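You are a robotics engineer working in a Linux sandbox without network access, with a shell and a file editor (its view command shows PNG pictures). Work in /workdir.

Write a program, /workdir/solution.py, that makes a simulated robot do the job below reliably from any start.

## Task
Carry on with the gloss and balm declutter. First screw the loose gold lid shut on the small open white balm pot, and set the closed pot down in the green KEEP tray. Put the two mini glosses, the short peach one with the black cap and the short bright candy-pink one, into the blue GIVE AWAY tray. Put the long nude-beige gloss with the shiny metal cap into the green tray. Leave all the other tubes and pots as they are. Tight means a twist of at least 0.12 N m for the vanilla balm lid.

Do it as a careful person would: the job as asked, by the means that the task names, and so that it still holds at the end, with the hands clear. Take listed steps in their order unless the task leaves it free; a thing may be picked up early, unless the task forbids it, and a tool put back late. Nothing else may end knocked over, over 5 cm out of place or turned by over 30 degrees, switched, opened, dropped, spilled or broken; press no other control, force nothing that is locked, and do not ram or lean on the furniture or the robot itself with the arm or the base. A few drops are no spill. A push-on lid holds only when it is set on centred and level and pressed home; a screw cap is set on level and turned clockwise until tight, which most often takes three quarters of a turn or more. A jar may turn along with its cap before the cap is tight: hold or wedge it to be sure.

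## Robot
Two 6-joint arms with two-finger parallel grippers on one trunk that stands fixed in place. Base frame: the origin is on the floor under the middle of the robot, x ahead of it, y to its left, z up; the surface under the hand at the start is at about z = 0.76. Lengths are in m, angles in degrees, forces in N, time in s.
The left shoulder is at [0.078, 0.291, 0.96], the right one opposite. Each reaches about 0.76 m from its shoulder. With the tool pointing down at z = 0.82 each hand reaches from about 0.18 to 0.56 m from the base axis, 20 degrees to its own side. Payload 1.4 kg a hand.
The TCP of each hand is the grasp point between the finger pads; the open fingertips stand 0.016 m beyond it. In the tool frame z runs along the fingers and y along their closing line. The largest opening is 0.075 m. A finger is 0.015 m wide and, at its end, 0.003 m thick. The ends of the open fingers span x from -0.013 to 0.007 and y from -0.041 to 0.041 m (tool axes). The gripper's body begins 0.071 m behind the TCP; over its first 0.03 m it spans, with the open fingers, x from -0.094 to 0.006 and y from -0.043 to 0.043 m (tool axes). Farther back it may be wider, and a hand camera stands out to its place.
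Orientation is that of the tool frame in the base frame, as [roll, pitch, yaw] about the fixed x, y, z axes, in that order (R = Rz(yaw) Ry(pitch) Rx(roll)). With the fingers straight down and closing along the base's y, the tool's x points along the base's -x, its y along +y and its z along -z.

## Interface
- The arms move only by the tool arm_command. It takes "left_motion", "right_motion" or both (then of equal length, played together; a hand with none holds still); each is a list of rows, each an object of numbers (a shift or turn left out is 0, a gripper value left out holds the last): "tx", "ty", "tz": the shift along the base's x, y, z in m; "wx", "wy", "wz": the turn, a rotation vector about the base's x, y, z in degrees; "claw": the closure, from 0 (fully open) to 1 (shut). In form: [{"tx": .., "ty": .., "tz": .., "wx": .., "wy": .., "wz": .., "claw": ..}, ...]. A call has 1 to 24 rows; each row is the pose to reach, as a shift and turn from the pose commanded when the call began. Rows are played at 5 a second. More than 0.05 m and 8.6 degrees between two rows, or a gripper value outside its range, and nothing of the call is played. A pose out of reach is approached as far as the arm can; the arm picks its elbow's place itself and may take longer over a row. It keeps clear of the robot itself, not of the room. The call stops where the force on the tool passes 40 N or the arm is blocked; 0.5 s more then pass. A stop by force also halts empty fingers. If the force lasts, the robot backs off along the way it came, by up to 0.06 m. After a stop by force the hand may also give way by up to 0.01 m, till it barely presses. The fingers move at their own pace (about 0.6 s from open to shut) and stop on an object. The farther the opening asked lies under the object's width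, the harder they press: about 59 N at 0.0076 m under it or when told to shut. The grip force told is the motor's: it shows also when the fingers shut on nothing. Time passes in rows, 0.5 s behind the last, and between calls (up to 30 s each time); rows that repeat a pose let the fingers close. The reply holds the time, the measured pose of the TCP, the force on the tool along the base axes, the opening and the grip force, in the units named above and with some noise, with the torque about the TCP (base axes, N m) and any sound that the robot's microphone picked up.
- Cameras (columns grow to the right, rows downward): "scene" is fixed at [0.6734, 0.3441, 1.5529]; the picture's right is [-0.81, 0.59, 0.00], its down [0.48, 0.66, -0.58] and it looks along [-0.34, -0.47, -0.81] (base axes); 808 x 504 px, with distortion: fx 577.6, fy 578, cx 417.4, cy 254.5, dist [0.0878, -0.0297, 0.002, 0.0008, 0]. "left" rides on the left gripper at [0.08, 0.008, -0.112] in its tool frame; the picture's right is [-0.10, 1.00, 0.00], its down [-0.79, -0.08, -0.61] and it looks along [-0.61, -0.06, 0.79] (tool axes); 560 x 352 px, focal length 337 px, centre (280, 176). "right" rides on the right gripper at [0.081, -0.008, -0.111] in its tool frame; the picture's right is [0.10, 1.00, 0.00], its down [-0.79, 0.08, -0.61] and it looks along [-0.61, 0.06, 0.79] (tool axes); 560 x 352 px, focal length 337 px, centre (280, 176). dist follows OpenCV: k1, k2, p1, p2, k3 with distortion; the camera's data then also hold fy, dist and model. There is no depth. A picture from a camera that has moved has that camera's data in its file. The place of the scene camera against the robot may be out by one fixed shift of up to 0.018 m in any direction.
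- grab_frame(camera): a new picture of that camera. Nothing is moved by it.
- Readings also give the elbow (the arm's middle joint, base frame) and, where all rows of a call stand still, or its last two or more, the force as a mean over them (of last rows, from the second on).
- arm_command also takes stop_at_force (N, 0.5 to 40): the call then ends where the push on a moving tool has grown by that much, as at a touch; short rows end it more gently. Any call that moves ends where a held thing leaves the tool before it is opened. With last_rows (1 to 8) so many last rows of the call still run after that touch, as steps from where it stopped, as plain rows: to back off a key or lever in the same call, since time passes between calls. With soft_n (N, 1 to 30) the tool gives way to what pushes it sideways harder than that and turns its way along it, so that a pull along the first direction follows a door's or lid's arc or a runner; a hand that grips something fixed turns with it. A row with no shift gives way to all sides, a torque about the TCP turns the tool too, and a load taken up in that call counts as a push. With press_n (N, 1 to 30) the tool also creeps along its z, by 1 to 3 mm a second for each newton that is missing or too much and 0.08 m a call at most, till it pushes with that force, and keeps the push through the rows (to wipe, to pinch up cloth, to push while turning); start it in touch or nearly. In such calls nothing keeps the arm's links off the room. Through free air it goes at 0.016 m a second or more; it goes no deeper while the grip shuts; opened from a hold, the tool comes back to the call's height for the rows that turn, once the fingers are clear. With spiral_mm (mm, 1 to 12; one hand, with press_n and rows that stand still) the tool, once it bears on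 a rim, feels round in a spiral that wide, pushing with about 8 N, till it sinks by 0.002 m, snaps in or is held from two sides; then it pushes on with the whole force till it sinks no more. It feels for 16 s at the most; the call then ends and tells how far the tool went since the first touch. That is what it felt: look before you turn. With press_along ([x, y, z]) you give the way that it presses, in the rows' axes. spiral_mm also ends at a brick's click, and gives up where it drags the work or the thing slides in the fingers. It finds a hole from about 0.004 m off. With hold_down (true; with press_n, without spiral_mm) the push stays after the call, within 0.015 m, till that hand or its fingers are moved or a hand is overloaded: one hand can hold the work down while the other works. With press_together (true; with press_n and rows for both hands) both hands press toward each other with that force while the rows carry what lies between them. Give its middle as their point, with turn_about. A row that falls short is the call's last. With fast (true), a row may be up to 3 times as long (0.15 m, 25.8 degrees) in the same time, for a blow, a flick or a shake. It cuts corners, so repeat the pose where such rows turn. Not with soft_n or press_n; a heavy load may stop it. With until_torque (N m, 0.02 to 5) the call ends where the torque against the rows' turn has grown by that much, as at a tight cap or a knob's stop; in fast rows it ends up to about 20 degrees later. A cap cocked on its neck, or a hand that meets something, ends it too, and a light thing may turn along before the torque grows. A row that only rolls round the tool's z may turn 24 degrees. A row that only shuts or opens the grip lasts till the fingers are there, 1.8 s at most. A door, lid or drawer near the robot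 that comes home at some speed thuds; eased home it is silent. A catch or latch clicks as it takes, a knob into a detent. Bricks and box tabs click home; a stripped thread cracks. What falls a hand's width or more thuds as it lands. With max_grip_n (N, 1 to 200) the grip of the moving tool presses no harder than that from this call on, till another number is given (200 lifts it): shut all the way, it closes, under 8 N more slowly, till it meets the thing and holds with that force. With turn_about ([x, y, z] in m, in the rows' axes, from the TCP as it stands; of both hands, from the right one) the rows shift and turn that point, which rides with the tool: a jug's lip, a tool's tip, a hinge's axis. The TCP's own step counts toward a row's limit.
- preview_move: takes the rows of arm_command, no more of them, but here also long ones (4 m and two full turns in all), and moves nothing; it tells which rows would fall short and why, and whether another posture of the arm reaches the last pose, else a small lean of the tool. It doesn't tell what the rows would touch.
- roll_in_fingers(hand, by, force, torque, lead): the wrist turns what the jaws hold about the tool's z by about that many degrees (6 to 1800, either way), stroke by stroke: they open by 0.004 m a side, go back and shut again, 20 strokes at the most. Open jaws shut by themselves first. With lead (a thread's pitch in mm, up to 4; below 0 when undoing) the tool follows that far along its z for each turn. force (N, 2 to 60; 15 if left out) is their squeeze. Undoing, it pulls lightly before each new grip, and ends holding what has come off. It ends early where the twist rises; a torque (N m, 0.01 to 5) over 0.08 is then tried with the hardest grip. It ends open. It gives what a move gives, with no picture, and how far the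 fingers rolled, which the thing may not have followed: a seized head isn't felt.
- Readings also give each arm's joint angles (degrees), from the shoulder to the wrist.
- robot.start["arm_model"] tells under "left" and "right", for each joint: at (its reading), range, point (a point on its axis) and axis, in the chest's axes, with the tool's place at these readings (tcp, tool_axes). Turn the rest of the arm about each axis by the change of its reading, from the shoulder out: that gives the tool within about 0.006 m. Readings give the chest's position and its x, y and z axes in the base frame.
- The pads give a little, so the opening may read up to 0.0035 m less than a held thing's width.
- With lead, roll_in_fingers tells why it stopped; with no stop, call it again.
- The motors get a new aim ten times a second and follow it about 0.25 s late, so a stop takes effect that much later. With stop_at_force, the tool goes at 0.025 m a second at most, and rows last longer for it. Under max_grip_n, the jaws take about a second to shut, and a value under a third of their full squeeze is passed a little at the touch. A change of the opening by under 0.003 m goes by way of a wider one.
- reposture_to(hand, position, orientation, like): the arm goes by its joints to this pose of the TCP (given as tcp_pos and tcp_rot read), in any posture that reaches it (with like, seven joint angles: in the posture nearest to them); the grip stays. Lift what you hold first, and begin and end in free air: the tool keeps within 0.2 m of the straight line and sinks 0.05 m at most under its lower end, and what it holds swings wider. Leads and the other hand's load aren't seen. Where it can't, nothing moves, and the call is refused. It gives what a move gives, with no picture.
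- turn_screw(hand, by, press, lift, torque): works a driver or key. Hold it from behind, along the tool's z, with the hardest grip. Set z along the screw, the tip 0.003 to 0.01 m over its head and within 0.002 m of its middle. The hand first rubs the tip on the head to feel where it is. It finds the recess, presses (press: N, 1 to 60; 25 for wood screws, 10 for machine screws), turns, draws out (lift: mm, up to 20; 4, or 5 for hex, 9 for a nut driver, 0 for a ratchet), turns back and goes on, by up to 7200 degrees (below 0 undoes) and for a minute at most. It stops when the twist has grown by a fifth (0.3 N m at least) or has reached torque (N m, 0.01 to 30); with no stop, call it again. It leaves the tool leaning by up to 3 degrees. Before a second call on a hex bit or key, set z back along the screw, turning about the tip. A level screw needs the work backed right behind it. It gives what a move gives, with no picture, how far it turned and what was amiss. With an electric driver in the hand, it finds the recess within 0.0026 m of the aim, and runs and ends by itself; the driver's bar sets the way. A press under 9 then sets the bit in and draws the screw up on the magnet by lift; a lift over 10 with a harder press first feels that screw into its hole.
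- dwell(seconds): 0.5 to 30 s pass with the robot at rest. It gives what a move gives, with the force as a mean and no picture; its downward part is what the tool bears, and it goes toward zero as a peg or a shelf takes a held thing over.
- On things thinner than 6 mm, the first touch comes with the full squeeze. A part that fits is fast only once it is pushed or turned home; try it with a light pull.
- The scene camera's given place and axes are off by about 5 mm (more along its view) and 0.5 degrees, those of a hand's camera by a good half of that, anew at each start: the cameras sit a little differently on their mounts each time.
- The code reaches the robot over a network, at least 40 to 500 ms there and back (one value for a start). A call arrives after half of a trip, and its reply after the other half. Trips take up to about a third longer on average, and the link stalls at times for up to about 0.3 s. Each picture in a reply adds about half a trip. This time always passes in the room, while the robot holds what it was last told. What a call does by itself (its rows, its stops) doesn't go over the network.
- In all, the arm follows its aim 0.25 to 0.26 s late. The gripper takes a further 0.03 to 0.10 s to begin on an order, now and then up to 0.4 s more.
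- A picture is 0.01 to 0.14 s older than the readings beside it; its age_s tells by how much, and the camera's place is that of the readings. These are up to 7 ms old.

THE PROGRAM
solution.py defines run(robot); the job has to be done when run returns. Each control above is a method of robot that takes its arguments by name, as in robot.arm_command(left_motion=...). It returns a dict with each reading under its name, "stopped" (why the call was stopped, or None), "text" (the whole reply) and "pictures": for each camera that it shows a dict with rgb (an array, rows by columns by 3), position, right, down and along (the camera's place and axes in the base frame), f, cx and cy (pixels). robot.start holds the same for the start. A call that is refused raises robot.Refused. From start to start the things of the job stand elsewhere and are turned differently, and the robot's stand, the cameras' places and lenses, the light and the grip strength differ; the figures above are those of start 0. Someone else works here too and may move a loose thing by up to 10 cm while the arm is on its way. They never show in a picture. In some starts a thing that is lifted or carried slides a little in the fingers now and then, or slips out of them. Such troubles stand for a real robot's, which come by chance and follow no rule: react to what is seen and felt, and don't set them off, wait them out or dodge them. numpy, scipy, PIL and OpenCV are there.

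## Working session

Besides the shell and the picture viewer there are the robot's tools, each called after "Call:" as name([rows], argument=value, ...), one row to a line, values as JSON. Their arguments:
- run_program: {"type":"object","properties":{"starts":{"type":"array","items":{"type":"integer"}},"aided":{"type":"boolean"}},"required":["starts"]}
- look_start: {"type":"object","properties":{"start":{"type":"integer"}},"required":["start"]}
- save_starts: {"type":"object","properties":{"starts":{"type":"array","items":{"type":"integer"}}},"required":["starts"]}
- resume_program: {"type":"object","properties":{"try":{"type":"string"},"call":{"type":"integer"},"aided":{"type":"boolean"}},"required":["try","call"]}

Start 0 reads:
time: 0.0
left_tcp_pos: [0.296, 0.1528, 0.9786]
left_tcp_rot: [179.4, -0.3, 179.8]
left_force: [-0.5, 0.2, -0.1]
left_torque: [0.05, 0.02, -0.05]
left_width: 0.0751
left_grip_force: 0.0
left_joint angles: [28.0, 10.1, 0.0, 93.9, 76.5, 90.4, 27.7]
left_elbow: [0.1178, 0.2687, 1.2198]
right_tcp_pos: [0.3043, -0.1466, 0.9827]
right_tcp_rot: [179.7, 1.2, 180.0]
right_force: [0.1, -0.3, 0.1]
right_torque: [0.0, -0.04, 0.03]
right_width: 0.0753
right_grip_force: 0.1
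right_joint angles: [28.2, 10.8, 0.0, 91.9, 76.1, 90.3, 28.2]
right_elbow: [0.1237, -0.2685, 1.2173]
chest position: [-0.0001, 0.0, 0.96]
chest axes: [[1.0, -0.0002, 0.0], [0.0002, 1.0, 0.0], [0.0, 0.0, 1.0]]
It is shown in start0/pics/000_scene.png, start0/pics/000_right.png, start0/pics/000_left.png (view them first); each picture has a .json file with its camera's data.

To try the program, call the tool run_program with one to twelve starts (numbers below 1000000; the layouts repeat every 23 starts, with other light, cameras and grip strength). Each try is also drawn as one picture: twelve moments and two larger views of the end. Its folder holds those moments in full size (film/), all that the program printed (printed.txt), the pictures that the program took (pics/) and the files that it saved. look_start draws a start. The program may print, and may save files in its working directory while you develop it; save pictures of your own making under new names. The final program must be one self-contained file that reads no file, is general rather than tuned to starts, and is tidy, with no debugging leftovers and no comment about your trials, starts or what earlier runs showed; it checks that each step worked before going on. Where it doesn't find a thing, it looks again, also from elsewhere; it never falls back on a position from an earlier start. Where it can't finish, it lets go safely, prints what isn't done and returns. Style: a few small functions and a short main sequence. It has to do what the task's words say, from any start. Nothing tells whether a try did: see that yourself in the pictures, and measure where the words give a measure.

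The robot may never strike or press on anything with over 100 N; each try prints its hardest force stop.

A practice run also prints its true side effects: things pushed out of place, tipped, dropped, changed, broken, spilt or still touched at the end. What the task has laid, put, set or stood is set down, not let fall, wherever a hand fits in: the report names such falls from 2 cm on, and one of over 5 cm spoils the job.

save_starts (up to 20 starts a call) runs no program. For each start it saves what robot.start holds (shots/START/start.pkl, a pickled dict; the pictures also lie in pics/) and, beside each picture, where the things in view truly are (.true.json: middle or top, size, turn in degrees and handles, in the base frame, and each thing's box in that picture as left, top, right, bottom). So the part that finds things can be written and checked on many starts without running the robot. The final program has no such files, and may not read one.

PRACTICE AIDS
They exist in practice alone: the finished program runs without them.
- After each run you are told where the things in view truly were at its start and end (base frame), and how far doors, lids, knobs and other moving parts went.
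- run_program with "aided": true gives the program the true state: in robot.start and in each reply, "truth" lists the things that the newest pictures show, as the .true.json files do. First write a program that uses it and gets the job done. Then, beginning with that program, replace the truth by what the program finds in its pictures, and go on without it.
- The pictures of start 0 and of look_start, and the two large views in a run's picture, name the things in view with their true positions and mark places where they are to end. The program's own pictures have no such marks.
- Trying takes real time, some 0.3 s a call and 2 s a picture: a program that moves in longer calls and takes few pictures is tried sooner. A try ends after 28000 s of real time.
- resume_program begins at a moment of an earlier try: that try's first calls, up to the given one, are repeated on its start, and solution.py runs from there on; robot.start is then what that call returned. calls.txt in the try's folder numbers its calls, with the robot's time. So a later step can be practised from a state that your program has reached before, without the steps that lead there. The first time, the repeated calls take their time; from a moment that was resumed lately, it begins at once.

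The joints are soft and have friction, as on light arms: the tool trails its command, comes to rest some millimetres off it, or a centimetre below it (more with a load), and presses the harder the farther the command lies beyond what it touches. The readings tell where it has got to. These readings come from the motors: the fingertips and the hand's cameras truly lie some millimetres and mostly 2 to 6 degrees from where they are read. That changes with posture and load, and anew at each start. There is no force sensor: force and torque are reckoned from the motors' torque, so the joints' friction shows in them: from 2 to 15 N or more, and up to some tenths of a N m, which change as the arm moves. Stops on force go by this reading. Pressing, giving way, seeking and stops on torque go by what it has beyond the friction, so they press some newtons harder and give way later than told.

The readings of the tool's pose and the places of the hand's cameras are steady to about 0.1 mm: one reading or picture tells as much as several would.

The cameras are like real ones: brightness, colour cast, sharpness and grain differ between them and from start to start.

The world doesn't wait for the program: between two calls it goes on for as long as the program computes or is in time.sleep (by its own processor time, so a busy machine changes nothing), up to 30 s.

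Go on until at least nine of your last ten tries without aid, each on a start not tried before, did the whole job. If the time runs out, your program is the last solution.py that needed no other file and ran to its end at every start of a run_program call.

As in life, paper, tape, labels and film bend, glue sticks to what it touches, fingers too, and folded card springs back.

```bash
cd /workdir; ls -laR . | head -50; cat start0/pics/*.json; nproc; free -g; python3 -c "import cv2, scipy, numpy; print(cv2.__version__, scipy.__version__, numpy.__version__)"; pip list 2>/dev/null
```

```text
.:
total 16
drwxr-xr-x  4 agent agent 4096 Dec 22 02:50 .
drwxr-xr-x 22 root  root  4096 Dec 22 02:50 ..
drwxr-xr-x  2 agent agent 4096 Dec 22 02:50 pics
drwxr-xr-x  3 agent agent 4096 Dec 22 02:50 start0

./pics:
total 8
drwxr-xr-x 2 agent agent 4096 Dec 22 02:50 .
drwxr-xr-x 4 agent agent 4096 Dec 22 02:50 ..

./start0:
total 12
drwxr-xr-x 3 agent agent 4096 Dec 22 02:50 .
drwxr-xr-x 4 agent agent 4096 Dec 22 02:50 ..
drwxr-xr-x 2 agent agent 4096 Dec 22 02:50 pics

./start0/pics:
total 1076
drwxr-xr-x 2 agent agent   4096 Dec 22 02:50 .
drwxr-xr-x 3 agent agent   4096 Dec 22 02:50 ..
-rw-r--r-- 1 agent agent    196 Jan  1  1970 000_left.json
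-rw-r--r-- 1 agent agent 259341 Jan  1  1970 000_left.png
-rw-r--r-- 1 agent agent    198 Jan  1  1970 000_right.json
-rw-r--r-- 1 agent agent 265932 Jan  1  1970 000_right.png
-rw-r--r-- 1 agent agent    275 Jan  1  1970 000_scene.json
-rw-r--r-- 1 agent agent 550411 Jan  1  1970 000_scene.png
{"position": [0.2162, 0.159, 1.0909], "right": [0.1027, 0.9946, 0.0113], "down": [0.7891, -0.0884, 0.608], "along": [0.6057, -0.0535, -0.7939], "f": 336.7, "cx": 280.0, "cy": 176.0, "age_s": 0.11}{"position": [0.2213, -0.1556, 1.0928], "right": [-0.0969, 0.9953, 0.0036], "down": [0.7741, 0.0731, 0.6288], "along": [0.6257, 0.0637, -0.7775], "f": 336.7, "cx": 280.0, "cy": 176.0, "age_s": 0.11}{"position": [0.6734, 0.3441, 1.5529], "right": [-0.8096, 0.5871, 0.0], "down": [0.4769, 0.6576, -0.5833], "along": [-0.3424, -0.4722, -0.8123], "f": 577.6, "cx": 417.4, "cy": 254.5, "fy": 578.0, "dist": [0.0878, -0.0297, 0.002, 0.0008, 0], "model": "radial", "age_s": 0.093}2
               total        used        free      shared  buff/cache   available
Mem:               3           0           3           0           0           3
Swap:              0           0           0
4.12.0 1.16.1 2.3.5
```

View /workdir/start0/pics/000_scene.png

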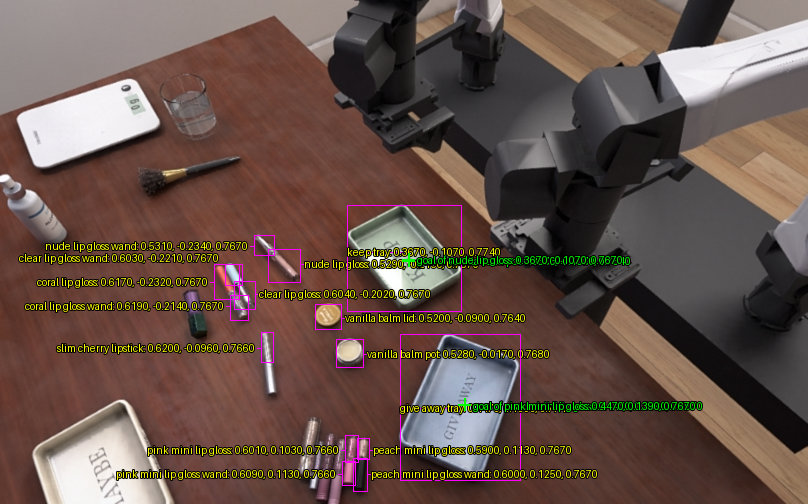

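View /workdir/start0/pics/000_right.png

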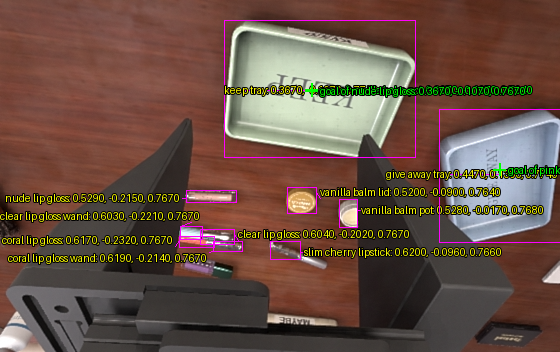

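View /workdir/start0/pics/000_left.png

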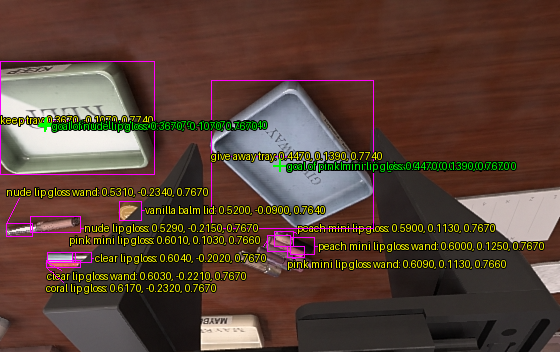

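Call:
save_starts(starts=[0,1,2,3,4,5,6,7,8,9,10,11,12,13,14,15,16,17,18,19])

```text
shots/0: start.pkl, pics/000_scene.true.json, pics/000_right.true.json, pics/000_left.true.json
shots/1: start.pkl, pics/000_scene.true.json, pics/000_right.true.json, pics/000_left.true.json
shots/2: start.pkl, pics/000_scene.true.json, pics/000_right.true.json, pics/000_left.true.json
shots/3: start.pkl, pics/000_scene.true.json, pics/000_right.true.json, pics/000_left.true.json
shots/4: start.pkl, pics/000_scene.true.json, pics/000_right.true.json, pics/000_left.true.json
shots/5: start.pkl, pics/000_scene.true.json, pics/000_right.true.json, pics/000_left.true.json
shots/6: start.pkl, pics/000_scene.true.json, pics/000_right.true.json, pics/000_left.true.json
shots/7: start.pkl, pics/000_scene.true.json, pics/000_right.true.json, pics/000_left.true.json
shots/8: start.pkl, pics/000_scene.true.json, pics/000_right.true.json, pics/000_left.true.json
shots/9: start.pkl, pics/000_scene.true.json, pics/000_right.true.json, pics/000_left.true.json
shots/10: start.pkl, pics/000_scene.true.json, pics/000_right.true.json, pics/000_left.true.json
shots/11: start.pkl, pics/000_scene.true.json, pics/000_right.true.json, pics/000_left.true.json
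shots/12: start.pkl, pics/000_scene.true.json, pics/000_right.true.json, pics/000_left.true.json
shots/13: start.pkl, pics/000_scene.true.json, pics/000_right.true.json, pics/000_left.true.json
shots/14: start.pkl, pics/000_scene.true.json, pics/000_right.true.json, pics/000_left.true.json
shots/15: start.pkl, pics/000_scene.true.json, pics/000_right.true.json, pics/000_left.true.json
shots/16: start.pkl, pics/000_scene.true.json, pics/000_right.true.json, pics/000_left.true.json
shots/17: start.pkl, pics/000_scene.true.json, pics/000_right.true.json, pics/000_left.true.json
shots/18: start.pkl, pics/000_scene.true.json, pics/000_right.true.json, pics/000_left.true.json
shots/19: start.pkl, pics/000_scene.true.json, pics/000_right.true.json, pics/000_left.true.json
```

```bash
cd /workdir; ls shots/0/pics; cat shots/0/pics/000_scene.true.json; python3 -c "
import pickle
d=pickle.load(open('shots/0/start.pkl','rb'))
for k,v in d.items():
    if k=='pictures':
        for c,p in v.items(): print(c,{a:(b if a!='rgb' else b.shape) for a,b in p.items()})
    else: print(k,v)
"
```

```text
000_left.json
000_left.png
000_left.true.json
000_right.json
000_right.png
000_right.true.json
000_scene.json
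000_scene.png
000_scene.true.json
{"time_s": 0.0, "things": [{"name": "vanilla balm pot", "centre": [0.528, -0.017, 0.768], "size": [0.038, 0.038, 0.017], "yaw": -124.0, "tilt": 0, "foot_top_z": [0.76, 0.777], "box": [336, 339, 363, 367]}, {"name": "keep tray", "top": [0.367, -0.107, 0.764], "size": [0.156, 0.1], "yaw": -92.0}, {"name": "peach mini lip gloss", "centre": [0.59, 0.113, 0.767], "size": [0.014, 0.014, 0.034], "yaw": -39.0, "tilt": 90, "foot_top_z": [0.76, 0.774], "box": [357, 438, 369, 459]}, {"name": "give away tray", "centre": [0.447, 0.139, 0.774], "size": [0.17, 0.115, 0.028], "yaw": -150.0, "tilt": 0, "foot_top_z": [0.76, 0.788], "box": [400, 334, 520, 480]}, {"name": "pink mini lip gloss", "centre": [0.601, 0.103, 0.766], "size": [0.013, 0.013, 0.041], "yaw": -39.0, "tilt": 90, "foot_top_z": [0.76, 0.773], "box": [345, 435, 358, 462]}, {"name": "nude lip gloss", "centre": [0.529, -0.215, 0.767], "size": [0.014, 0.014, 0.078], "yaw": -174.0, "tilt": 90, "foot_top_z": [0.76, 0.774], "box": [268, 249, 300, 282]}, {"name": "keep tray", "centre": [0.367, -0.107, 0.774], "size": [0.17, 0.115, 0.028], "yaw": -92.0, "tilt": 0, "foot_top_z": [0.76, 0.788], "box": [347, 205, 461, 311]}, {"name": "vanilla balm lid", "centre": [0.52, -0.09, 0.764], "size": [0.039, 0.039, 0.009], "yaw": -90.0, "tilt": 0, "foot_top_z": [0.76, 0.769], "box": [315, 304, 341, 329]}, {"name": "nude lip gloss wand", "centre": [0.531, -0.234, 0.767], "size": [0.013, 0.013, 0.103], "yaw": -174.0, "tilt": 90, "foot_top_z": [0.76, 0.773], "box": [254, 235, 274, 255]}, {"name": "clear lip gloss", "centre": [0.604, -0.202, 0.767], "size": [0.014, 0.014, 0.056], "yaw": 176.0, "tilt": 90, "foot_top_z": [0.76, 0.774], "box": [234, 281, 255, 309]}, {"name": "clear lip gloss wand", "centre": [0.603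, -0.221, 0.767], "size": [0.014, 0.014, 0.081], "yaw": 176.0, "tilt": 90, "foot_top_z": [0.76, 0.774], "box": [225, 264, 242, 285]}, {"name": "peach mini lip gloss wand", "centre": [0.6, 0.125, 0.767], "size": [0.014, 0.014, 0.057], "yaw": -39.0, "tilt": 90, "foot_top_z": [0.76, 0.774], "box": [353, 458, 367, 491]}, {"name": "coral lip gloss wand", "centre": [0.619, -0.214, 0.767], "size": [0.013, 0.013, 0.103], "yaw": -4.0, "tilt": 90, "foot_top_z": [0.76, 0.773], "box": [230, 295, 248, 320]}, {"name": "slim cherry lipstick", "centre": [0.62, -0.096, 0.766], "size": [0.012, 0.012, 0.047], "yaw": -22.0, "tilt": 90, "foot_top_z": [0.76, 0.773], "box": [261, 332, 273, 362]}, {"name": "pink mini lip gloss wand", "centre": [0.609, 0.113, 0.766], "size": [0.013, 0.013, 0.053], "yaw": -39.0, "tilt": 90, "foot_top_z": [0.76, 0.773], "box": [342, 461, 355, 485]}, {"name": "coral lip gloss", "centre": [0.617, -0.232, 0.767], "size": [0.014, 0.014, 0.079], "yaw": -4.0, "tilt": 90, "foot_top_z": [0.76, 0.774], "box": [214, 264, 239, 299]}]}stopped None
text time: 0.0
left_tcp_pos: [0.296, 0.1528, 0.9786]
left_tcp_rot: [179.4, -0.3, 179.8]
left_force: [-0.5, 0.2, -0.1]
left_torque: [0.05, 0.02, -0.05]
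left_width: 0.0751
left_grip_force: 0.0
left_joint angles: [28.0, 10.1, 0.0, 93.9, 76.5, 90.4, 27.7]
left_elbow: [0.1178, 0.2687, 1.2198]
right_tcp_pos: [0.3043, -0.1466, 0.9827]
right_tcp_rot: [179.7, 1.2, 180.0]
right_force: [0.1, -0.3, 0.1]
right_torque: [0.0, -0.04, 0.03]
right_width: 0.0753
right_grip_force: 0.1
right_joint angles: [28.2, 10.8, 0.0, 91.9, 76.1, 90.3, 28.2]
right_elbow: [0.1237, -0.2685, 1.2173]
chest position: [-0.0001, 0.0, 0.96]
chest axes: [[1.0, -0.0002, 0.0], [0.0002, 1.0, 0.0], [0.0, 0.0, 1.0]]
time 0.0
left_tcp_pos [0.296, 0.1528, 0.9786]
left_tcp_rot [179.4, -0.3, 179.8]
left_force [-0.5, 0.2, -0.1]
left_torque [0.05, 0.02, -0.05]
left_width 0.0751
left_grip_force 0.0
left_joint angles [28.0, 10.1, 0.0, 93.9, 76.5, 90.4, 27.7]
left_elbow [0.1178, 0.2687, 1.2198]
right_tcp_pos [0.3043, -0.1466, 0.9827]
right_tcp_rot [179.7, 1.2, 180.0]
right_force [0.1, -0.3, 0.1]
right_torque [0.0, -0.04, 0.03]
right_width 0.0753
right_grip_force 0.1
right_joint angles [28.2, 10.8, 0.0, 91.9, 76.1, 90.3, 28.2]
right_elbow [0.1237, -0.2685, 1.2173]
chest position [-0.0001, 0.0, 0.96]
chest axes [[1.0, -0.0002, 0.0], [0.0002, 1.0, 0.0], [0.0, 0.0, 1.0]]
scene {'position': array([0.6734, 0.3441, 1.5529]), 'right': array([-0.8096,  0.5871,  0.    ]), 'down': array([ 0.4769,  0.6576, -0.5833]), 'along': array([-0.3424, -0.4722, -0.8123]), 'f': 577.6, 'cx': 417.4, 'cy': 254.5, 'fy': 578.0, 'dist': array([ 0.0878, -0.0297,  0.002 ,  0.0008,  0.    ]), 'model': 'radial', 'age_s': 0.093, 'rgb': (504, 808, 3)}
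right {'position': array([ 0.2213, -0.1556,  1.0928]), 'right': array([-0.0969,  0.9953,  0.0036]), 'down': array([0.7741, 0.0731, 0.6288]), 'along': array([ 0.6257,  0.0637, -0.7775]), 'f': 336.7, 'cx': 280.0, 'cy': 176.0, 'age_s': 0.11, 'rgb': (352, 560, 3)}
left {'position': array([0.2162, 0.159 , 1.0909]), 'right': array([0.1027, 0.9946, 0.0113]), 'down': array([ 0.7891, -0.0884,  0.608 ]), 'along': array([ 0.6057, -0.0535, -0.7939]), 'f': 336.7, 'cx': 280.0, 'cy': 176.0, 'age_s': 0.11, 'rgb': (352, 560, 3)}
arm_model {'left': {'at': [27.98, 10.11, 0.0, 93.9, 76.51, 90.45, 27.75], 'range': [[-148.0, 173.0], [-88.0, 118.0], [0.0, 0.0], [2.0, 175.0], [-88.0, 88.0], [2.0, 178.0], [-118.0, 118.0]], 'point': [[0.06, 0.3, -0.0409], [0.0777, 0.2906, 0.0], [0.0777, 0.2906, 0.0], [0.1186, 0.2689, 0.2599], [0.3413, 0.1505, 0.2588], [0.3756, 0.1323, 0.1844], [0.3406, 0.1513, 0.1495]], 'axis': [[0.0, 0.0, -1.0], [0.4692, 0.8831, 0.0], [0.0, 0.0, 0.0], [0.4692, 0.8831, 0.0], [0.4692, 0.8831, 0.0], [0.8831, -0.4691, -0.0092], [0.0044, -0.0112, 0.9999]], 'slides': [False, False, False, False, False, False, False], 'tcp': [0.296, 0.1529, 0.0187], 'tool_axes': [[-1.0, 0.0041, 0.0045], [0.0041, 0.9999, 0.0112], [-0.0044, 0.0112, -0.9999]]}, 'right': {'at': [28.19, 10.8, 0.0, 91.92, 76.1, 90.3, 28.16], 'range': [[-148.0, 173.0], [-88.0, 118.0], [0.0, 0.0], [2.0, 175.0], [-88.0, 88.0], [2.0, 178.0], [-118.0, 118.0]], 'point': [[0.06, -0.3, -0.0409], [0.0776, -0.2905, 0.0], [0.0776, -0.2905, 0.0], [0.1212, -0.2672, 0.2593], [0.3435, -0.148, 0.2639], [0.3797, -0.1286, 0.1907], [0.3456, -0.1471, 0.1546]], 'axis': [[0.0, 0.0, 1.0], [-0.4724, 0.8814, 0.0], [0.0, 0.0, 0.0], [-0.4724, 0.8814, 0.0], [-0.4724, 0.8814, 0.0], [-0.8812, -0.4723, -0.0207], [0.0207, 0.0052, -0.9998]], 'slides': [False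, False, False, False, False, False, False], 'tcp': [0.3043, -0.1465, 0.0227], 'tool_axes': [[-0.9998, -0.0004, -0.0207], [-0.0005, 1.0, 0.0052], [0.0207, 0.0052, -0.9998]]}}
```

Call:
save_starts(starts=[20,21,22,23,24,25,26,27,28,29,30,31,32,33,34,35,36,37,38,39])

```text
shots/20: start.pkl, pics/000_scene.true.json, pics/000_right.true.json, pics/000_left.true.json
shots/21: start.pkl, pics/000_scene.true.json, pics/000_right.true.json, pics/000_left.true.json
shots/22: start.pkl, pics/000_scene.true.json, pics/000_right.true.json, pics/000_left.true.json
shots/23: start.pkl, pics/000_scene.true.json, pics/000_right.true.json, pics/000_left.true.json
shots/24: start.pkl, pics/000_scene.true.json, pics/000_right.true.json, pics/000_left.true.json
shots/25: start.pkl, pics/000_scene.true.json, pics/000_right.true.json, pics/000_left.true.json
shots/26: start.pkl, pics/000_scene.true.json, pics/000_right.true.json, pics/000_left.true.json
shots/27: start.pkl, pics/000_scene.true.json, pics/000_right.true.json, pics/000_left.true.json
shots/28: start.pkl, pics/000_scene.true.json, pics/000_right.true.json, pics/000_left.true.json
shots/29: start.pkl, pics/000_scene.true.json, pics/000_right.true.json, pics/000_left.true.json
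shots/30: start.pkl, pics/000_scene.true.json, pics/000_right.true.json, pics/000_left.true.json
shots/31: start.pkl, pics/000_scene.true.json, pics/000_right.true.json, pics/000_left.true.json
shots/32: start.pkl, pics/000_scene.true.json, pics/000_right.true.json, pics/000_left.true.json
shots/33: start.pkl, pics/000_scene.true.json, pics/000_right.true.json, pics/000_left.true.json
shots/34: start.pkl, pics/000_scene.true.json, pics/000_right.true.json, pics/000_left.true.json
shots/35: start.pkl, pics/000_scene.true.json, pics/000_right.true.json, pics/000_left.true.json
shots/36: start.pkl, pics/000_scene.true.json, pics/000_right.true.json, pics/000_left.true.json
shots/37: start.pkl, pics/000_scene.true.json, pics/000_right.true.json, pics/000_left.true.json
shots/38: start.pkl, pics/000_scene.true.json, pics/000_right.true.json, pics/000_left.true.json
shots/39: start.pkl, pics/000_scene.true.json, pics/000_right.true.json, pics/000_left.true.json
```

```bash
cd /workdir; mkdir -p tmp; cat > tools_montage.py <<'E'
import sys, cv2, numpy as np
def montage(files, cols, scale=1.0, labels=None, crop=None):
    ims=[]
    for i,f in enumerate(files):
        im=cv2.imread(f) if isinstance(f,str) else f
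        if crop: im=im[crop[1]:crop[3],crop[0]:crop[2]]
        im=cv2.resize(im,None,fx=scale,fy=scale,interpolation=cv2.INTER_CUBIC if scale>1 else cv2.INTER_AREA)
        if labels: cv2.putText(im,str(labels[i]),(5,18),0,0.6,(0,255,255),2)
        ims.append(im)
    h=max(i.shape[0] for i in ims); w=max(i.shape[1] for i in ims)
    rows=(len(ims)+cols-1)//cols
    out=np.zeros((rows*h,cols*w,3),np.uint8)
    for i,im in enumerate(ims):
        r,c=divmod(i,cols); out[r*h:r*h+im.shape[0],c*w:c*w+im.shape[1]]=im
    return out
E
python3 -c "
from tools_montage import *
for k in range(4):
    s=list(range(k*6,k*6+6))
    cv2.imwrite(f'tmp/m{k}.png',montage([f'shots/{i}/pics/000_scene.png' for i in s],2,1.0,s))
"
python3 - <<'E'
import json
for s in range(40):
    T={}
    for c in ['scene','left','right']:
        for t in json.load(open(f'/workdir/shots/{s}/pics/000_{c}.true.json'))['things']:
            if 'centre' in t: T[t['name']]=t
    out=f'{s:2d} '
    for n in ['vanilla balm pot','vanilla balm lid','keep tray','give away tray','peach mini lip gloss','pink mini lip gloss','nude lip gloss']:
        t=T.get(n)
        out+= f"{n[:4]}{n[-3:]} {t['centre'][0]:.3f},{t['centre'][1]:+.3f},{t['yaw']:+4.0f} | " if t else n+' None | '
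    print(out, T['vanilla balm pot']['foot_top_z'], T['vanilla balm pot']['size'])
E
```

```text
 0 vanipot 0.528,-0.017,-124 | vanilid 0.520,-0.090, -90 | keepray 0.367,-0.107, -92 | giveray 0.447,+0.139,-150 | peacoss 0.590,+0.113, -39 | pinkoss 0.601,+0.103, -39 | nudeoss 0.529,-0.215,-174 |  [0.76, 0.777] [0.038, 0.038, 0.017]
 1 vanipot 0.512,+0.024, +26 | vanilid 0.520,-0.090, -90 | keepray 0.367,-0.081,+145 | giveray 0.368,+0.193, +72 | peacoss 0.590,+0.113, -39 | pinkoss 0.601,+0.103, -39 | nudeoss 0.529,-0.215,-174 |  [0.76, 0.777] [0.038, 0.038, 0.017]
 2 vanipot 0.521,-0.005, +75 | vanilid 0.570,-0.090, -90 | keepray 0.422,-0.151,+133 | giveray 0.364,+0.206,+159 | peacoss 0.640,+0.113, -39 | pinkoss 0.651,+0.103, -39 | nudeoss 0.579,-0.215,-174 |  [0.76, 0.777] [0.038, 0.038, 0.017]
 3 vanipot 0.459,-0.032,+163 | vanilid 0.520,-0.090, -90 | keepray 0.277,-0.160, -73 | giveray 0.341,+0.133, -39 | peacoss 0.590,+0.113, -39 | pinkoss 0.601,+0.103, -39 | nudeoss 0.529,-0.215,-174 |  [0.76, 0.777] [0.038, 0.038, 0.017]
 4 vanipot 0.462,+0.095,+161 | vanilid 0.520,+0.010, -90 | keepray 0.293,-0.134,-153 | giveray 0.330,+0.171,  -4 | peacoss 0.590,+0.213, -39 | pinkoss 0.601,+0.203, -39 | nudeoss 0.529,-0.115,-174 |  [0.76, 0.777] [0.038, 0.038, 0.017]
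 5 vanipot 0.486,+0.009,-150 | vanilid 0.520,-0.090, -90 | keepray 0.382,-0.317, -72 | giveray 0.477,+0.153,-109 | peacoss 0.590,+0.113, -39 | pinkoss 0.601,+0.103, -39 | nudeoss 0.529,-0.215,-174 |  [0.76, 0.777] [0.038, 0.038, 0.017]
 6 vanipot 0.522,+0.190,+137 | vanilid 0.520,+0.010, -90 | keepray 0.386,-0.098, -35 | giveray 0.381,+0.347,  +1 | peacoss 0.590,+0.213, -39 | pinkoss 0.601,+0.203, -39 | nudeoss 0.529,-0.115,-174 |  [0.76, 0.777] [0.038, 0.038, 0.017]
 7 vanipot 0.501,+0.144, +24 | vanilid 0.520,-0.040, -90 | keepray 0.406,-0.208,+166 | giveray 0.364,+0.279,-100 | peacoss 0.590,+0.163, -39 | pinkoss 0.601,+0.153, -39 | nudeoss 0.529,-0.165,-174 |  [0.76, 0.777] [0.038, 0.038, 0.017]
 8 vanipot 0.475,+0.100,+133 | vanilid 0.520,+0.010, -90 | keepray 0.382,-0.086,+108 | giveray 0.297,+0.181, +19 | peacoss 0.590,+0.213, -39 | pinkoss 0.601,+0.204, -39 | nudeoss 0.529,-0.115,-174 |  [0.76, 0.777] [0.038, 0.038, 0.017]
 9 vanipot 0.459,-0.090,-155 | vanilid 0.520,-0.140, -90 | keepray 0.287,-0.120, +89 | giveray 0.323,+0.101, -89 | peacoss 0.590,+0.063, -39 | pinkoss 0.601,+0.053, -39 | nudeoss 0.529,-0.265,-174 |  [0.76, 0.777] [0.038, 0.038, 0.017]
10 vanipot 0.426,+0.042, -75 | vanilid 0.470,-0.040, -90 | keepray 0.338,-0.254,+117 | giveray 0.423,+0.234, +79 | peacoss 0.540,+0.163, -39 | pinkoss 0.551,+0.154, -39 | nudeoss 0.479,-0.165,-174 |  [0.76, 0.777] [0.038, 0.038, 0.017]
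11 vanipot 0.510,+0.090, -22 | vanilid 0.520,-0.040, -90 | keepray 0.330,-0.218,+171 | giveray 0.327,+0.087,+158 | peacoss 0.590,+0.163, -39 | pinkoss 0.601,+0.153, -39 | nudeoss 0.529,-0.165,-174 |  [0.76, 0.777] [0.038, 0.038, 0.017]
12 vanipot 0.495,+0.070, +10 | vanilid 0.520,+0.010, -90 | keepray 0.337,-0.189, -89 | giveray 0.422,+0.229,-121 | peacoss 0.590,+0.213, -39 | pinkoss 0.601,+0.203, -39 | nudeoss 0.529,-0.115,-174 |  [0.76, 0.777] [0.038, 0.038, 0.017]
13 vanipot 0.478,+0.041,-144 | vanilid 0.520,-0.040, -90 | keepray 0.331,-0.088,+104 | giveray 0.352,+0.268, -90 | peacoss 0.590,+0.163, -39 | pinkoss 0.601,+0.154, -39 | nudeoss 0.529,-0.165,-174 |  [0.76, 0.777] [0.038, 0.038, 0.017]
14 vanipot 0.489,+0.120,+172 | vanilid 0.520,-0.040, -90 | keepray 0.364,-0.238, +67 | giveray 0.413,+0.271,+119 | peacoss 0.590,+0.163, -39 | pinkoss 0.601,+0.153, -39 | nudeoss 0.529,-0.165,-174 |  [0.76, 0.777] [0.038, 0.038, 0.017]
15 vanipot 0.462,-0.005,+102 | vanilid 0.520,-0.090, -90 | keepray 0.361,-0.159,-139 | giveray 0.457,+0.135, -89 | peacoss 0.590,+0.113, -39 | pinkoss 0.601,+0.103, -39 | nudeoss 0.529,-0.215,-174 |  [0.76, 0.777] [0.038, 0.038, 0.017]
16 vanipot 0.567,+0.130, +69 | vanilid 0.520,+0.010, -90 | keepray 0.317,-0.056,+119 | giveray 0.386,+0.332, +48 | peacoss 0.590,+0.213, -39 | pinkoss 0.601,+0.204, -39 | nudeoss 0.529,-0.115,-174 |  [0.76, 0.777] [0.038, 0.038, 0.017]
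17 vanipot 0.392,+0.066,+105 | vanilid 0.470,-0.040, -90 | keepray 0.281,-0.144,+166 | giveray 0.405,+0.216, +21 | peacoss 0.540,+0.163, -39 | pinkoss 0.551,+0.153, -39 | nudeoss 0.479,-0.165,-174 |  [0.76, 0.777] [0.038, 0.038, 0.017]
18 vanipot 0.526,+0.171, -41 | vanilid 0.520,-0.040, -90 | keepray 0.318,-0.018,-171 | giveray 0.402,+0.210,+110 | peacoss 0.590,+0.163, -39 | pinkoss 0.601,+0.153, -39 | nudeoss 0.529,-0.165,-174 |  [0.76, 0.777] [0.038, 0.038, 0.017]
19 vanipot 0.464,+0.043,-170 | vanilid 0.520,-0.040, -90 | keepray 0.357,-0.171, -44 | giveray 0.432,+0.250, +91 | peacoss 0.590,+0.163, -39 | pinkoss 0.601,+0.154, -39 | nudeoss 0.529,-0.165,-174 |  [0.76, 0.777] [0.038, 0.038, 0.017]
20 vanipot 0.490,+0.046, +35 | vanilid 0.520,-0.040, -90 | keepray 0.366,-0.158, -81 | giveray 0.312,+0.115, -59 | peacoss 0.590,+0.163, -39 | pinkoss 0.601,+0.154, -39 | nudeoss 0.529,-0.165,-174 |  [0.76, 0.777] [0.038, 0.038, 0.017]
21 vanipot 0.554,+0.031, +93 | vanilid 0.520,-0.040, -90 | keepray 0.383,-0.099, +64 | giveray 0.385,+0.164,-144 | peacoss 0.590,+0.163, -39 | pinkoss 0.601,+0.153, -39 | nudeoss 0.529,-0.165,-174 |  [0.76, 0.777] [0.038, 0.038, 0.017]
22 vanipot 0.395,-0.008, +69 | vanilid 0.470,-0.090, -90 | keepray 0.335,-0.191, +28 | giveray 0.377,+0.207, -78 | peacoss 0.540,+0.113, -39 | pinkoss 0.551,+0.103, -39 | nudeoss 0.479,-0.215,-174 |  [0.76, 0.777] [0.038, 0.038, 0.017]
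23 vanipot 0.528,-0.017,-124 | vanilid 0.520,-0.090, -90 | keepray 0.367,-0.107, -92 | giveray 0.447,+0.139,-150 | peacoss 0.590,+0.113, -39 | pinkoss 0.601,+0.103, -39 | nudeoss 0.529,-0.215,-174 |  [0.76, 0.777] [0.038, 0.038, 0.017]
24 vanipot 0.512,+0.024, +26 | vanilid 0.520,-0.090, -90 | keepray 0.367,-0.081,+145 | giveray 0.368,+0.193, +72 | peacoss 0.590,+0.113, -39 | pinkoss 0.601,+0.103, -39 | nudeoss 0.529,-0.215,-174 |  [0.76, 0.777] [0.038, 0.038, 0.017]
25 vanipot 0.521,-0.005, +75 | vanilid 0.570,-0.090, -90 | keepray 0.422,-0.151,+133 | giveray 0.364,+0.206,+159 | peacoss 0.640,+0.113, -39 | pinkoss 0.651,+0.103, -39 | nudeoss 0.579,-0.215,-174 |  [0.76, 0.777] [0.038, 0.038, 0.017]
26 vanipot 0.459,-0.032,+163 | vanilid 0.520,-0.090, -90 | keepray 0.277,-0.160, -73 | giveray 0.341,+0.133, -39 | peacoss 0.590,+0.113, -39 | pinkoss 0.601,+0.103, -39 | nudeoss 0.529,-0.215,-174 |  [0.76, 0.777] [0.038, 0.038, 0.017]
27 vanipot 0.462,+0.095,+161 | vanilid 0.520,+0.010, -90 | keepray 0.293,-0.134,-153 | giveray 0.330,+0.171,  -4 | peacoss 0.590,+0.213, -39 | pinkoss 0.601,+0.203, -39 | nudeoss 0.529,-0.115,-174 |  [0.76, 0.777] [0.038, 0.038, 0.017]
28 vanipot 0.486,+0.009,-150 | vanilid 0.520,-0.090, -90 | keepray 0.382,-0.317, -72 | giveray 0.477,+0.153,-109 | peacoss 0.590,+0.113, -39 | pinkoss 0.601,+0.103, -39 | nudeoss 0.529,-0.215,-174 |  [0.76, 0.777] [0.038, 0.038, 0.017]
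29 vanipot 0.522,+0.190,+137 | vanilid 0.520,+0.010, -90 | keepray 0.386,-0.098, -35 | giveray 0.381,+0.347,  +1 | peacoss 0.590,+0.213, -39 | pinkoss 0.601,+0.203, -39 | nudeoss 0.529,-0.115,-174 |  [0.76, 0.777] [0.038, 0.038, 0.017]
30 vanipot 0.501,+0.144, +24 | vanilid 0.520,-0.040, -90 | keepray 0.406,-0.208,+166 | giveray 0.364,+0.279,-100 | peacoss 0.590,+0.163, -39 | pinkoss 0.601,+0.154, -39 | nudeoss 0.529,-0.165,-174 |  [0.76, 0.777] [0.038, 0.038, 0.017]
31 vanipot 0.475,+0.100,+133 | vanilid 0.520,+0.010, -90 | keepray 0.382,-0.086,+108 | giveray 0.297,+0.181, +18 | peacoss 0.590,+0.213, -39 | pinkoss 0.601,+0.203, -39 | nudeoss 0.529,-0.115,-174 |  [0.76, 0.777] [0.038, 0.038, 0.017]
32 vanipot 0.459,-0.090,-155 | vanilid 0.520,-0.140, -90 | keepray 0.287,-0.120, +89 | giveray 0.323,+0.101, -89 | peacoss 0.590,+0.063, -39 | pinkoss 0.601,+0.053, -39 | nudeoss 0.529,-0.265,-174 |  [0.76, 0.777] [0.038, 0.038, 0.017]
33 vanipot 0.426,+0.042, -75 | vanilid 0.470,-0.040, -90 | keepray 0.338,-0.254,+117 | giveray 0.423,+0.234, +79 | peacoss 0.540,+0.163, -39 | pinkoss 0.551,+0.153, -39 | nudeoss 0.479,-0.165,-174 |  [0.76, 0.777] [0.038, 0.038, 0.017]
34 vanipot 0.510,+0.090, -22 | vanilid 0.520,-0.040, -90 | keepray 0.330,-0.218,+171 | giveray 0.327,+0.087,+158 | peacoss 0.590,+0.163, -39 | pinkoss 0.601,+0.153, -39 | nudeoss 0.529,-0.165,-174 |  [0.76, 0.777] [0.038, 0.038, 0.017]
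35 vanipot 0.495,+0.070, +10 | vanilid 0.520,+0.010, -90 | keepray 0.337,-0.189, -89 | giveray 0.422,+0.229,-121 | peacoss 0.590,+0.213, -39 | pinkoss 0.601,+0.204, -39 | nudeoss 0.529,-0.115,-174 |  [0.76, 0.777] [0.038, 0.038, 0.017]
36 vanipot 0.478,+0.041,-144 | vanilid 0.520,-0.040, -90 | keepray 0.331,-0.088,+104 | giveray 0.352,+0.268, -90 | peacoss 0.590,+0.163, -39 | pinkoss 0.601,+0.154, -39 | nudeoss 0.529,-0.165,-174 |  [0.76, 0.777] [0.038, 0.038, 0.017]
37 vanipot 0.489,+0.120,+172 | vanilid 0.520,-0.040, -90 | keepray 0.364,-0.238, +67 | giveray 0.413,+0.271,+119 | peacoss 0.590,+0.163, -39 | pinkoss 0.601,+0.154, -39 | nudeoss 0.529,-0.165,-174 |  [0.76, 0.777] [0.038, 0.038, 0.017]
38 vanipot 0.462,-0.005,+102 | vanilid 0.520,-0.090, -90 | keepray 0.361,-0.159,-139 | giveray 0.457,+0.135, -89 | peacoss 0.590,+0.113, -39 | pinkoss 0.601,+0.103, -39 | nudeoss 0.529,-0.215,-174 |  [0.76, 0.777] [0.038, 0.038, 0.017]
39 vanipot 0.567,+0.130, +69 | vanilid 0.520,+0.010, -90 | keepray 0.317,-0.056,+119 | giveray 0.386,+0.332, +48 | peacoss 0.590,+0.213, -39 | pinkoss 0.601,+0.204, -39 | nudeoss 0.529,-0.115,-174 |  [0.76, 0.777] [0.038, 0.038, 0.017]
```

View /workdir/tmp/m0.png

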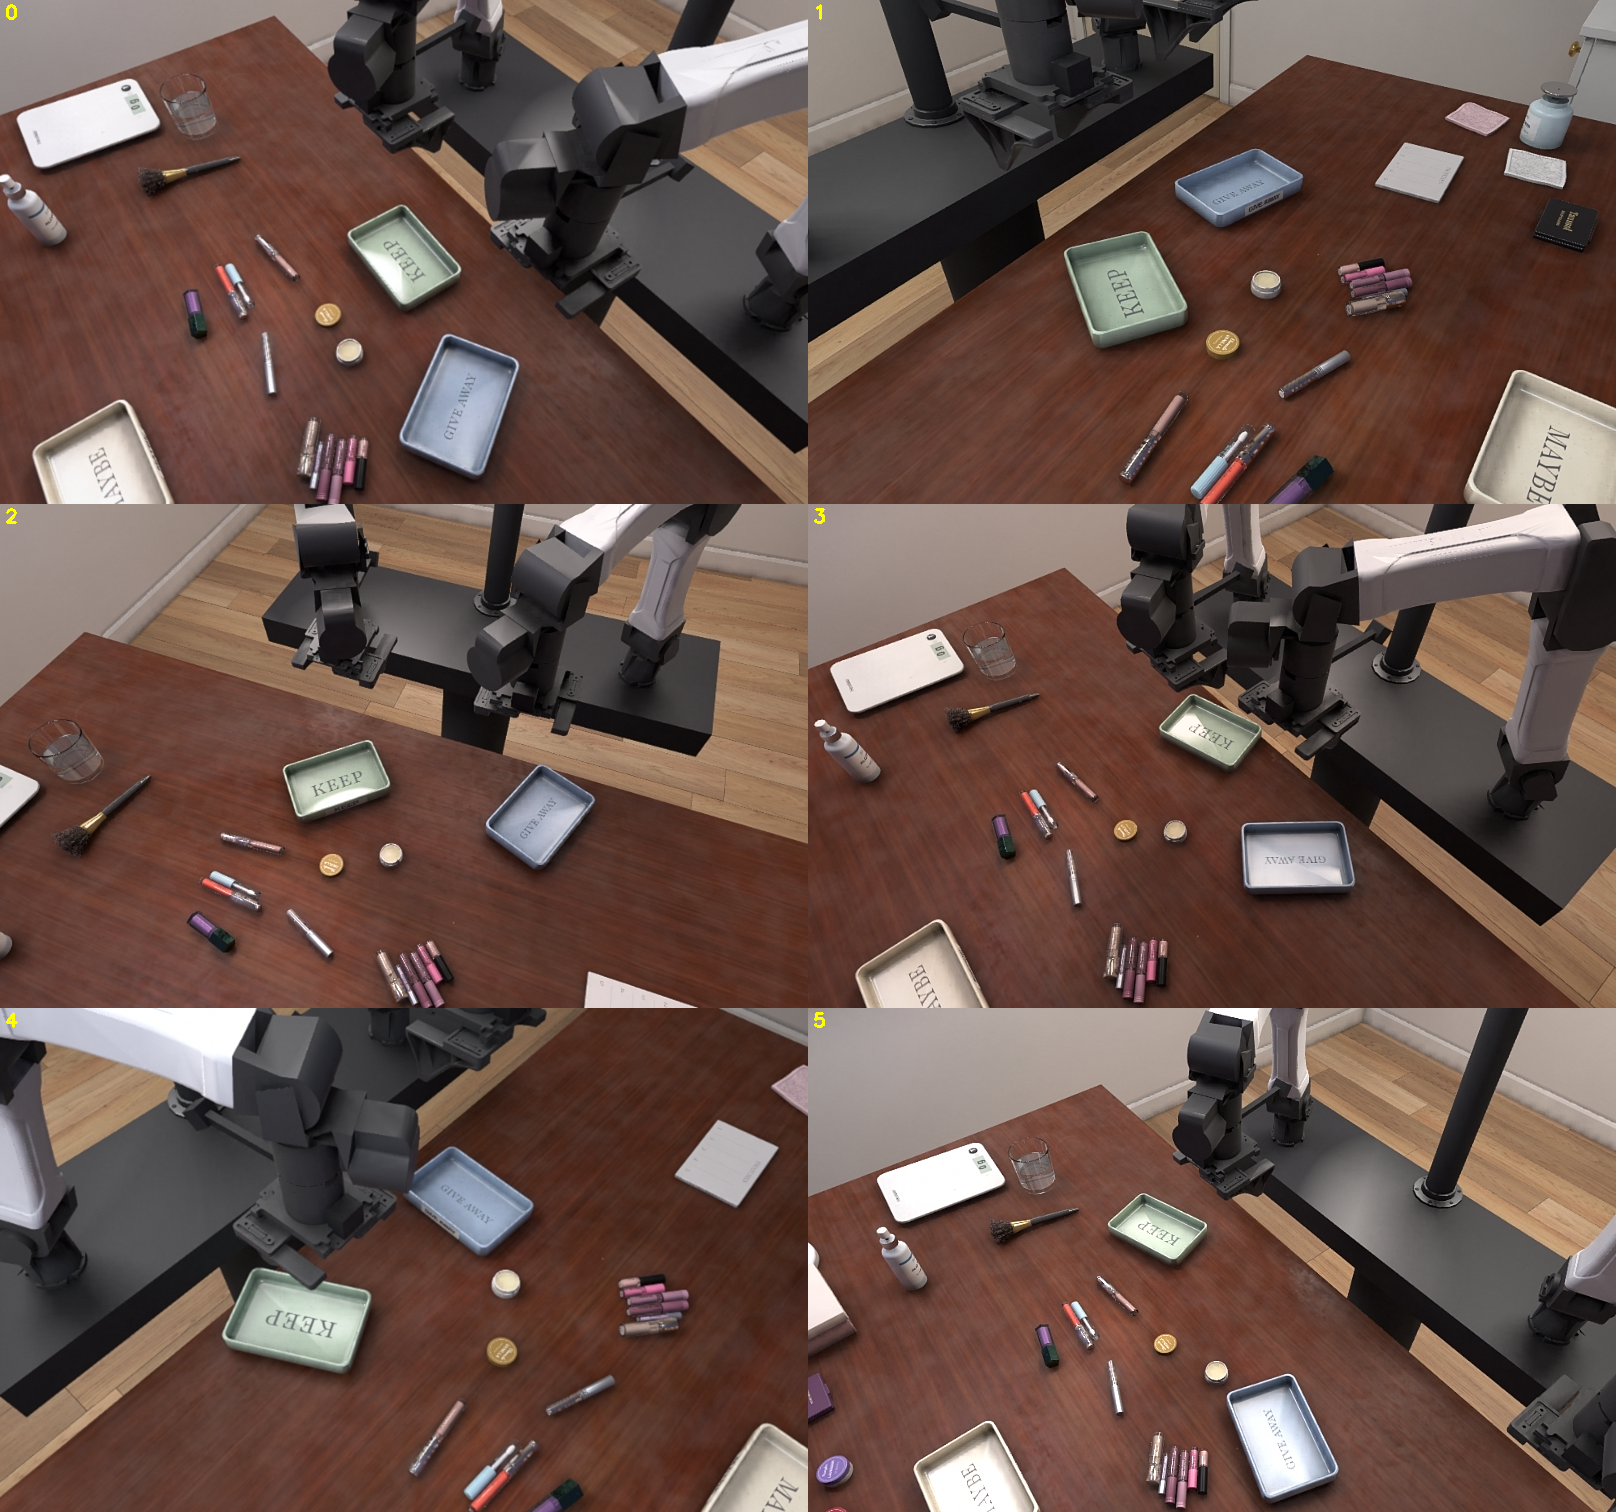

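```bash
cd /workdir; python3 -c "
from tools_montage import *
s=list(range(6,30))
cv2.imwrite(f'tmp/m1.png',montage([f'shots/{i}/pics/000_scene.png' for i in s],4,0.55,s))
import json
ims=[]
for i in range(12):
    T=json.load(open(f'shots/{i}/pics/000_scene.true.json'))['things']
    b=[t['box'] for t in T if t['name']=='pink mini lip gloss']
    im=cv2.imread(f'shots/{i}/pics/000_scene.png')
    im=cv2.copyMakeBorder(im,60,60,60,60,0)
    if not b: continue
    b=b[0]; x=(b[0]+b[2])//2+60;y=(b[1]+b[3])//2+60
    ims.append(im[y-50:y+50,x-50:x+50])
cv2.imwrite('tmp/m2.png',montage(ims,4,4.0))
"
python3 - <<'E'
import json
T={}
for s in [1,24,0,23,3,5,15,26,28,38]:
    for c in ['scene','left','right']:
        for t in json.load(open(f'/workdir/shots/{s}/pics/000_{c}.true.json'))['things']:
            if 'centre' in t: T[t['name']]=t
for n,t in T.items(): print(n,t['centre'],t['size'],t['yaw'],t['tilt'])
E
```

```text
vanilla balm pot [0.462, -0.005, 0.768] [0.038, 0.038, 0.017] 102.0 0
peach mini lip gloss [0.59, 0.113, 0.767] [0.014, 0.014, 0.034] -39.0 90
give away tray [0.457, 0.135, 0.774] [0.17, 0.115, 0.028] -89.0 0
pink mini lip gloss [0.601, 0.103, 0.766] [0.013, 0.013, 0.041] -39.0 90
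nude lip gloss [0.529, -0.215, 0.767] [0.014, 0.014, 0.078] -174.0 90
keep tray [0.361, -0.159, 0.774] [0.17, 0.115, 0.028] -139.0 0
vanilla balm lid [0.52, -0.09, 0.764] [0.039, 0.039, 0.009] -90.0 0
nude lip gloss wand [0.531, -0.234, 0.767] [0.013, 0.013, 0.103] -174.0 90
clear lip gloss [0.604, -0.202, 0.767] [0.014, 0.014, 0.056] 176.0 90
slim cherry lipstick [0.62, -0.096, 0.766] [0.012, 0.012, 0.047] -22.0 90
clear lip gloss wand [0.603, -0.221, 0.767] [0.014, 0.014, 0.081] 176.0 90
coral lip gloss wand [0.619, -0.214, 0.767] [0.013, 0.013, 0.103] -4.0 90
peach mini lip gloss wand [0.6, 0.125, 0.767] [0.014, 0.014, 0.057] -39.0 90
coral lip gloss [0.617, -0.232, 0.767] [0.014, 0.014, 0.079] -4.0 90
pink mini lip gloss wand [0.609, 0.113, 0.766] [0.013, 0.013, 0.053] -39.0 90
slim cherry lipstick cap [0.638, -0.051, 0.766] [0.012, 0.012, 0.048] -22.0 90
orchid shimmer lip gloss [0.675, -0.221, 0.771] [0.023, 0.022, 0.056] -14.0 90
dusty rose lip gloss [0.619, 0.103, 0.767] [0.013, 0.013, 0.052] -40.0 90
plum lip gloss [0.627, 0.089, 0.767] [0.014, 0.014, 0.051] -40.0 90
swatch tile [0.58, 0.405, 0.763] [0.15, 0.1, 0.007] -87.0 0
pearl lip oil [0.636, 0.058, 0.769] [0.019, 0.019, 0.053] -40.0 90
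```

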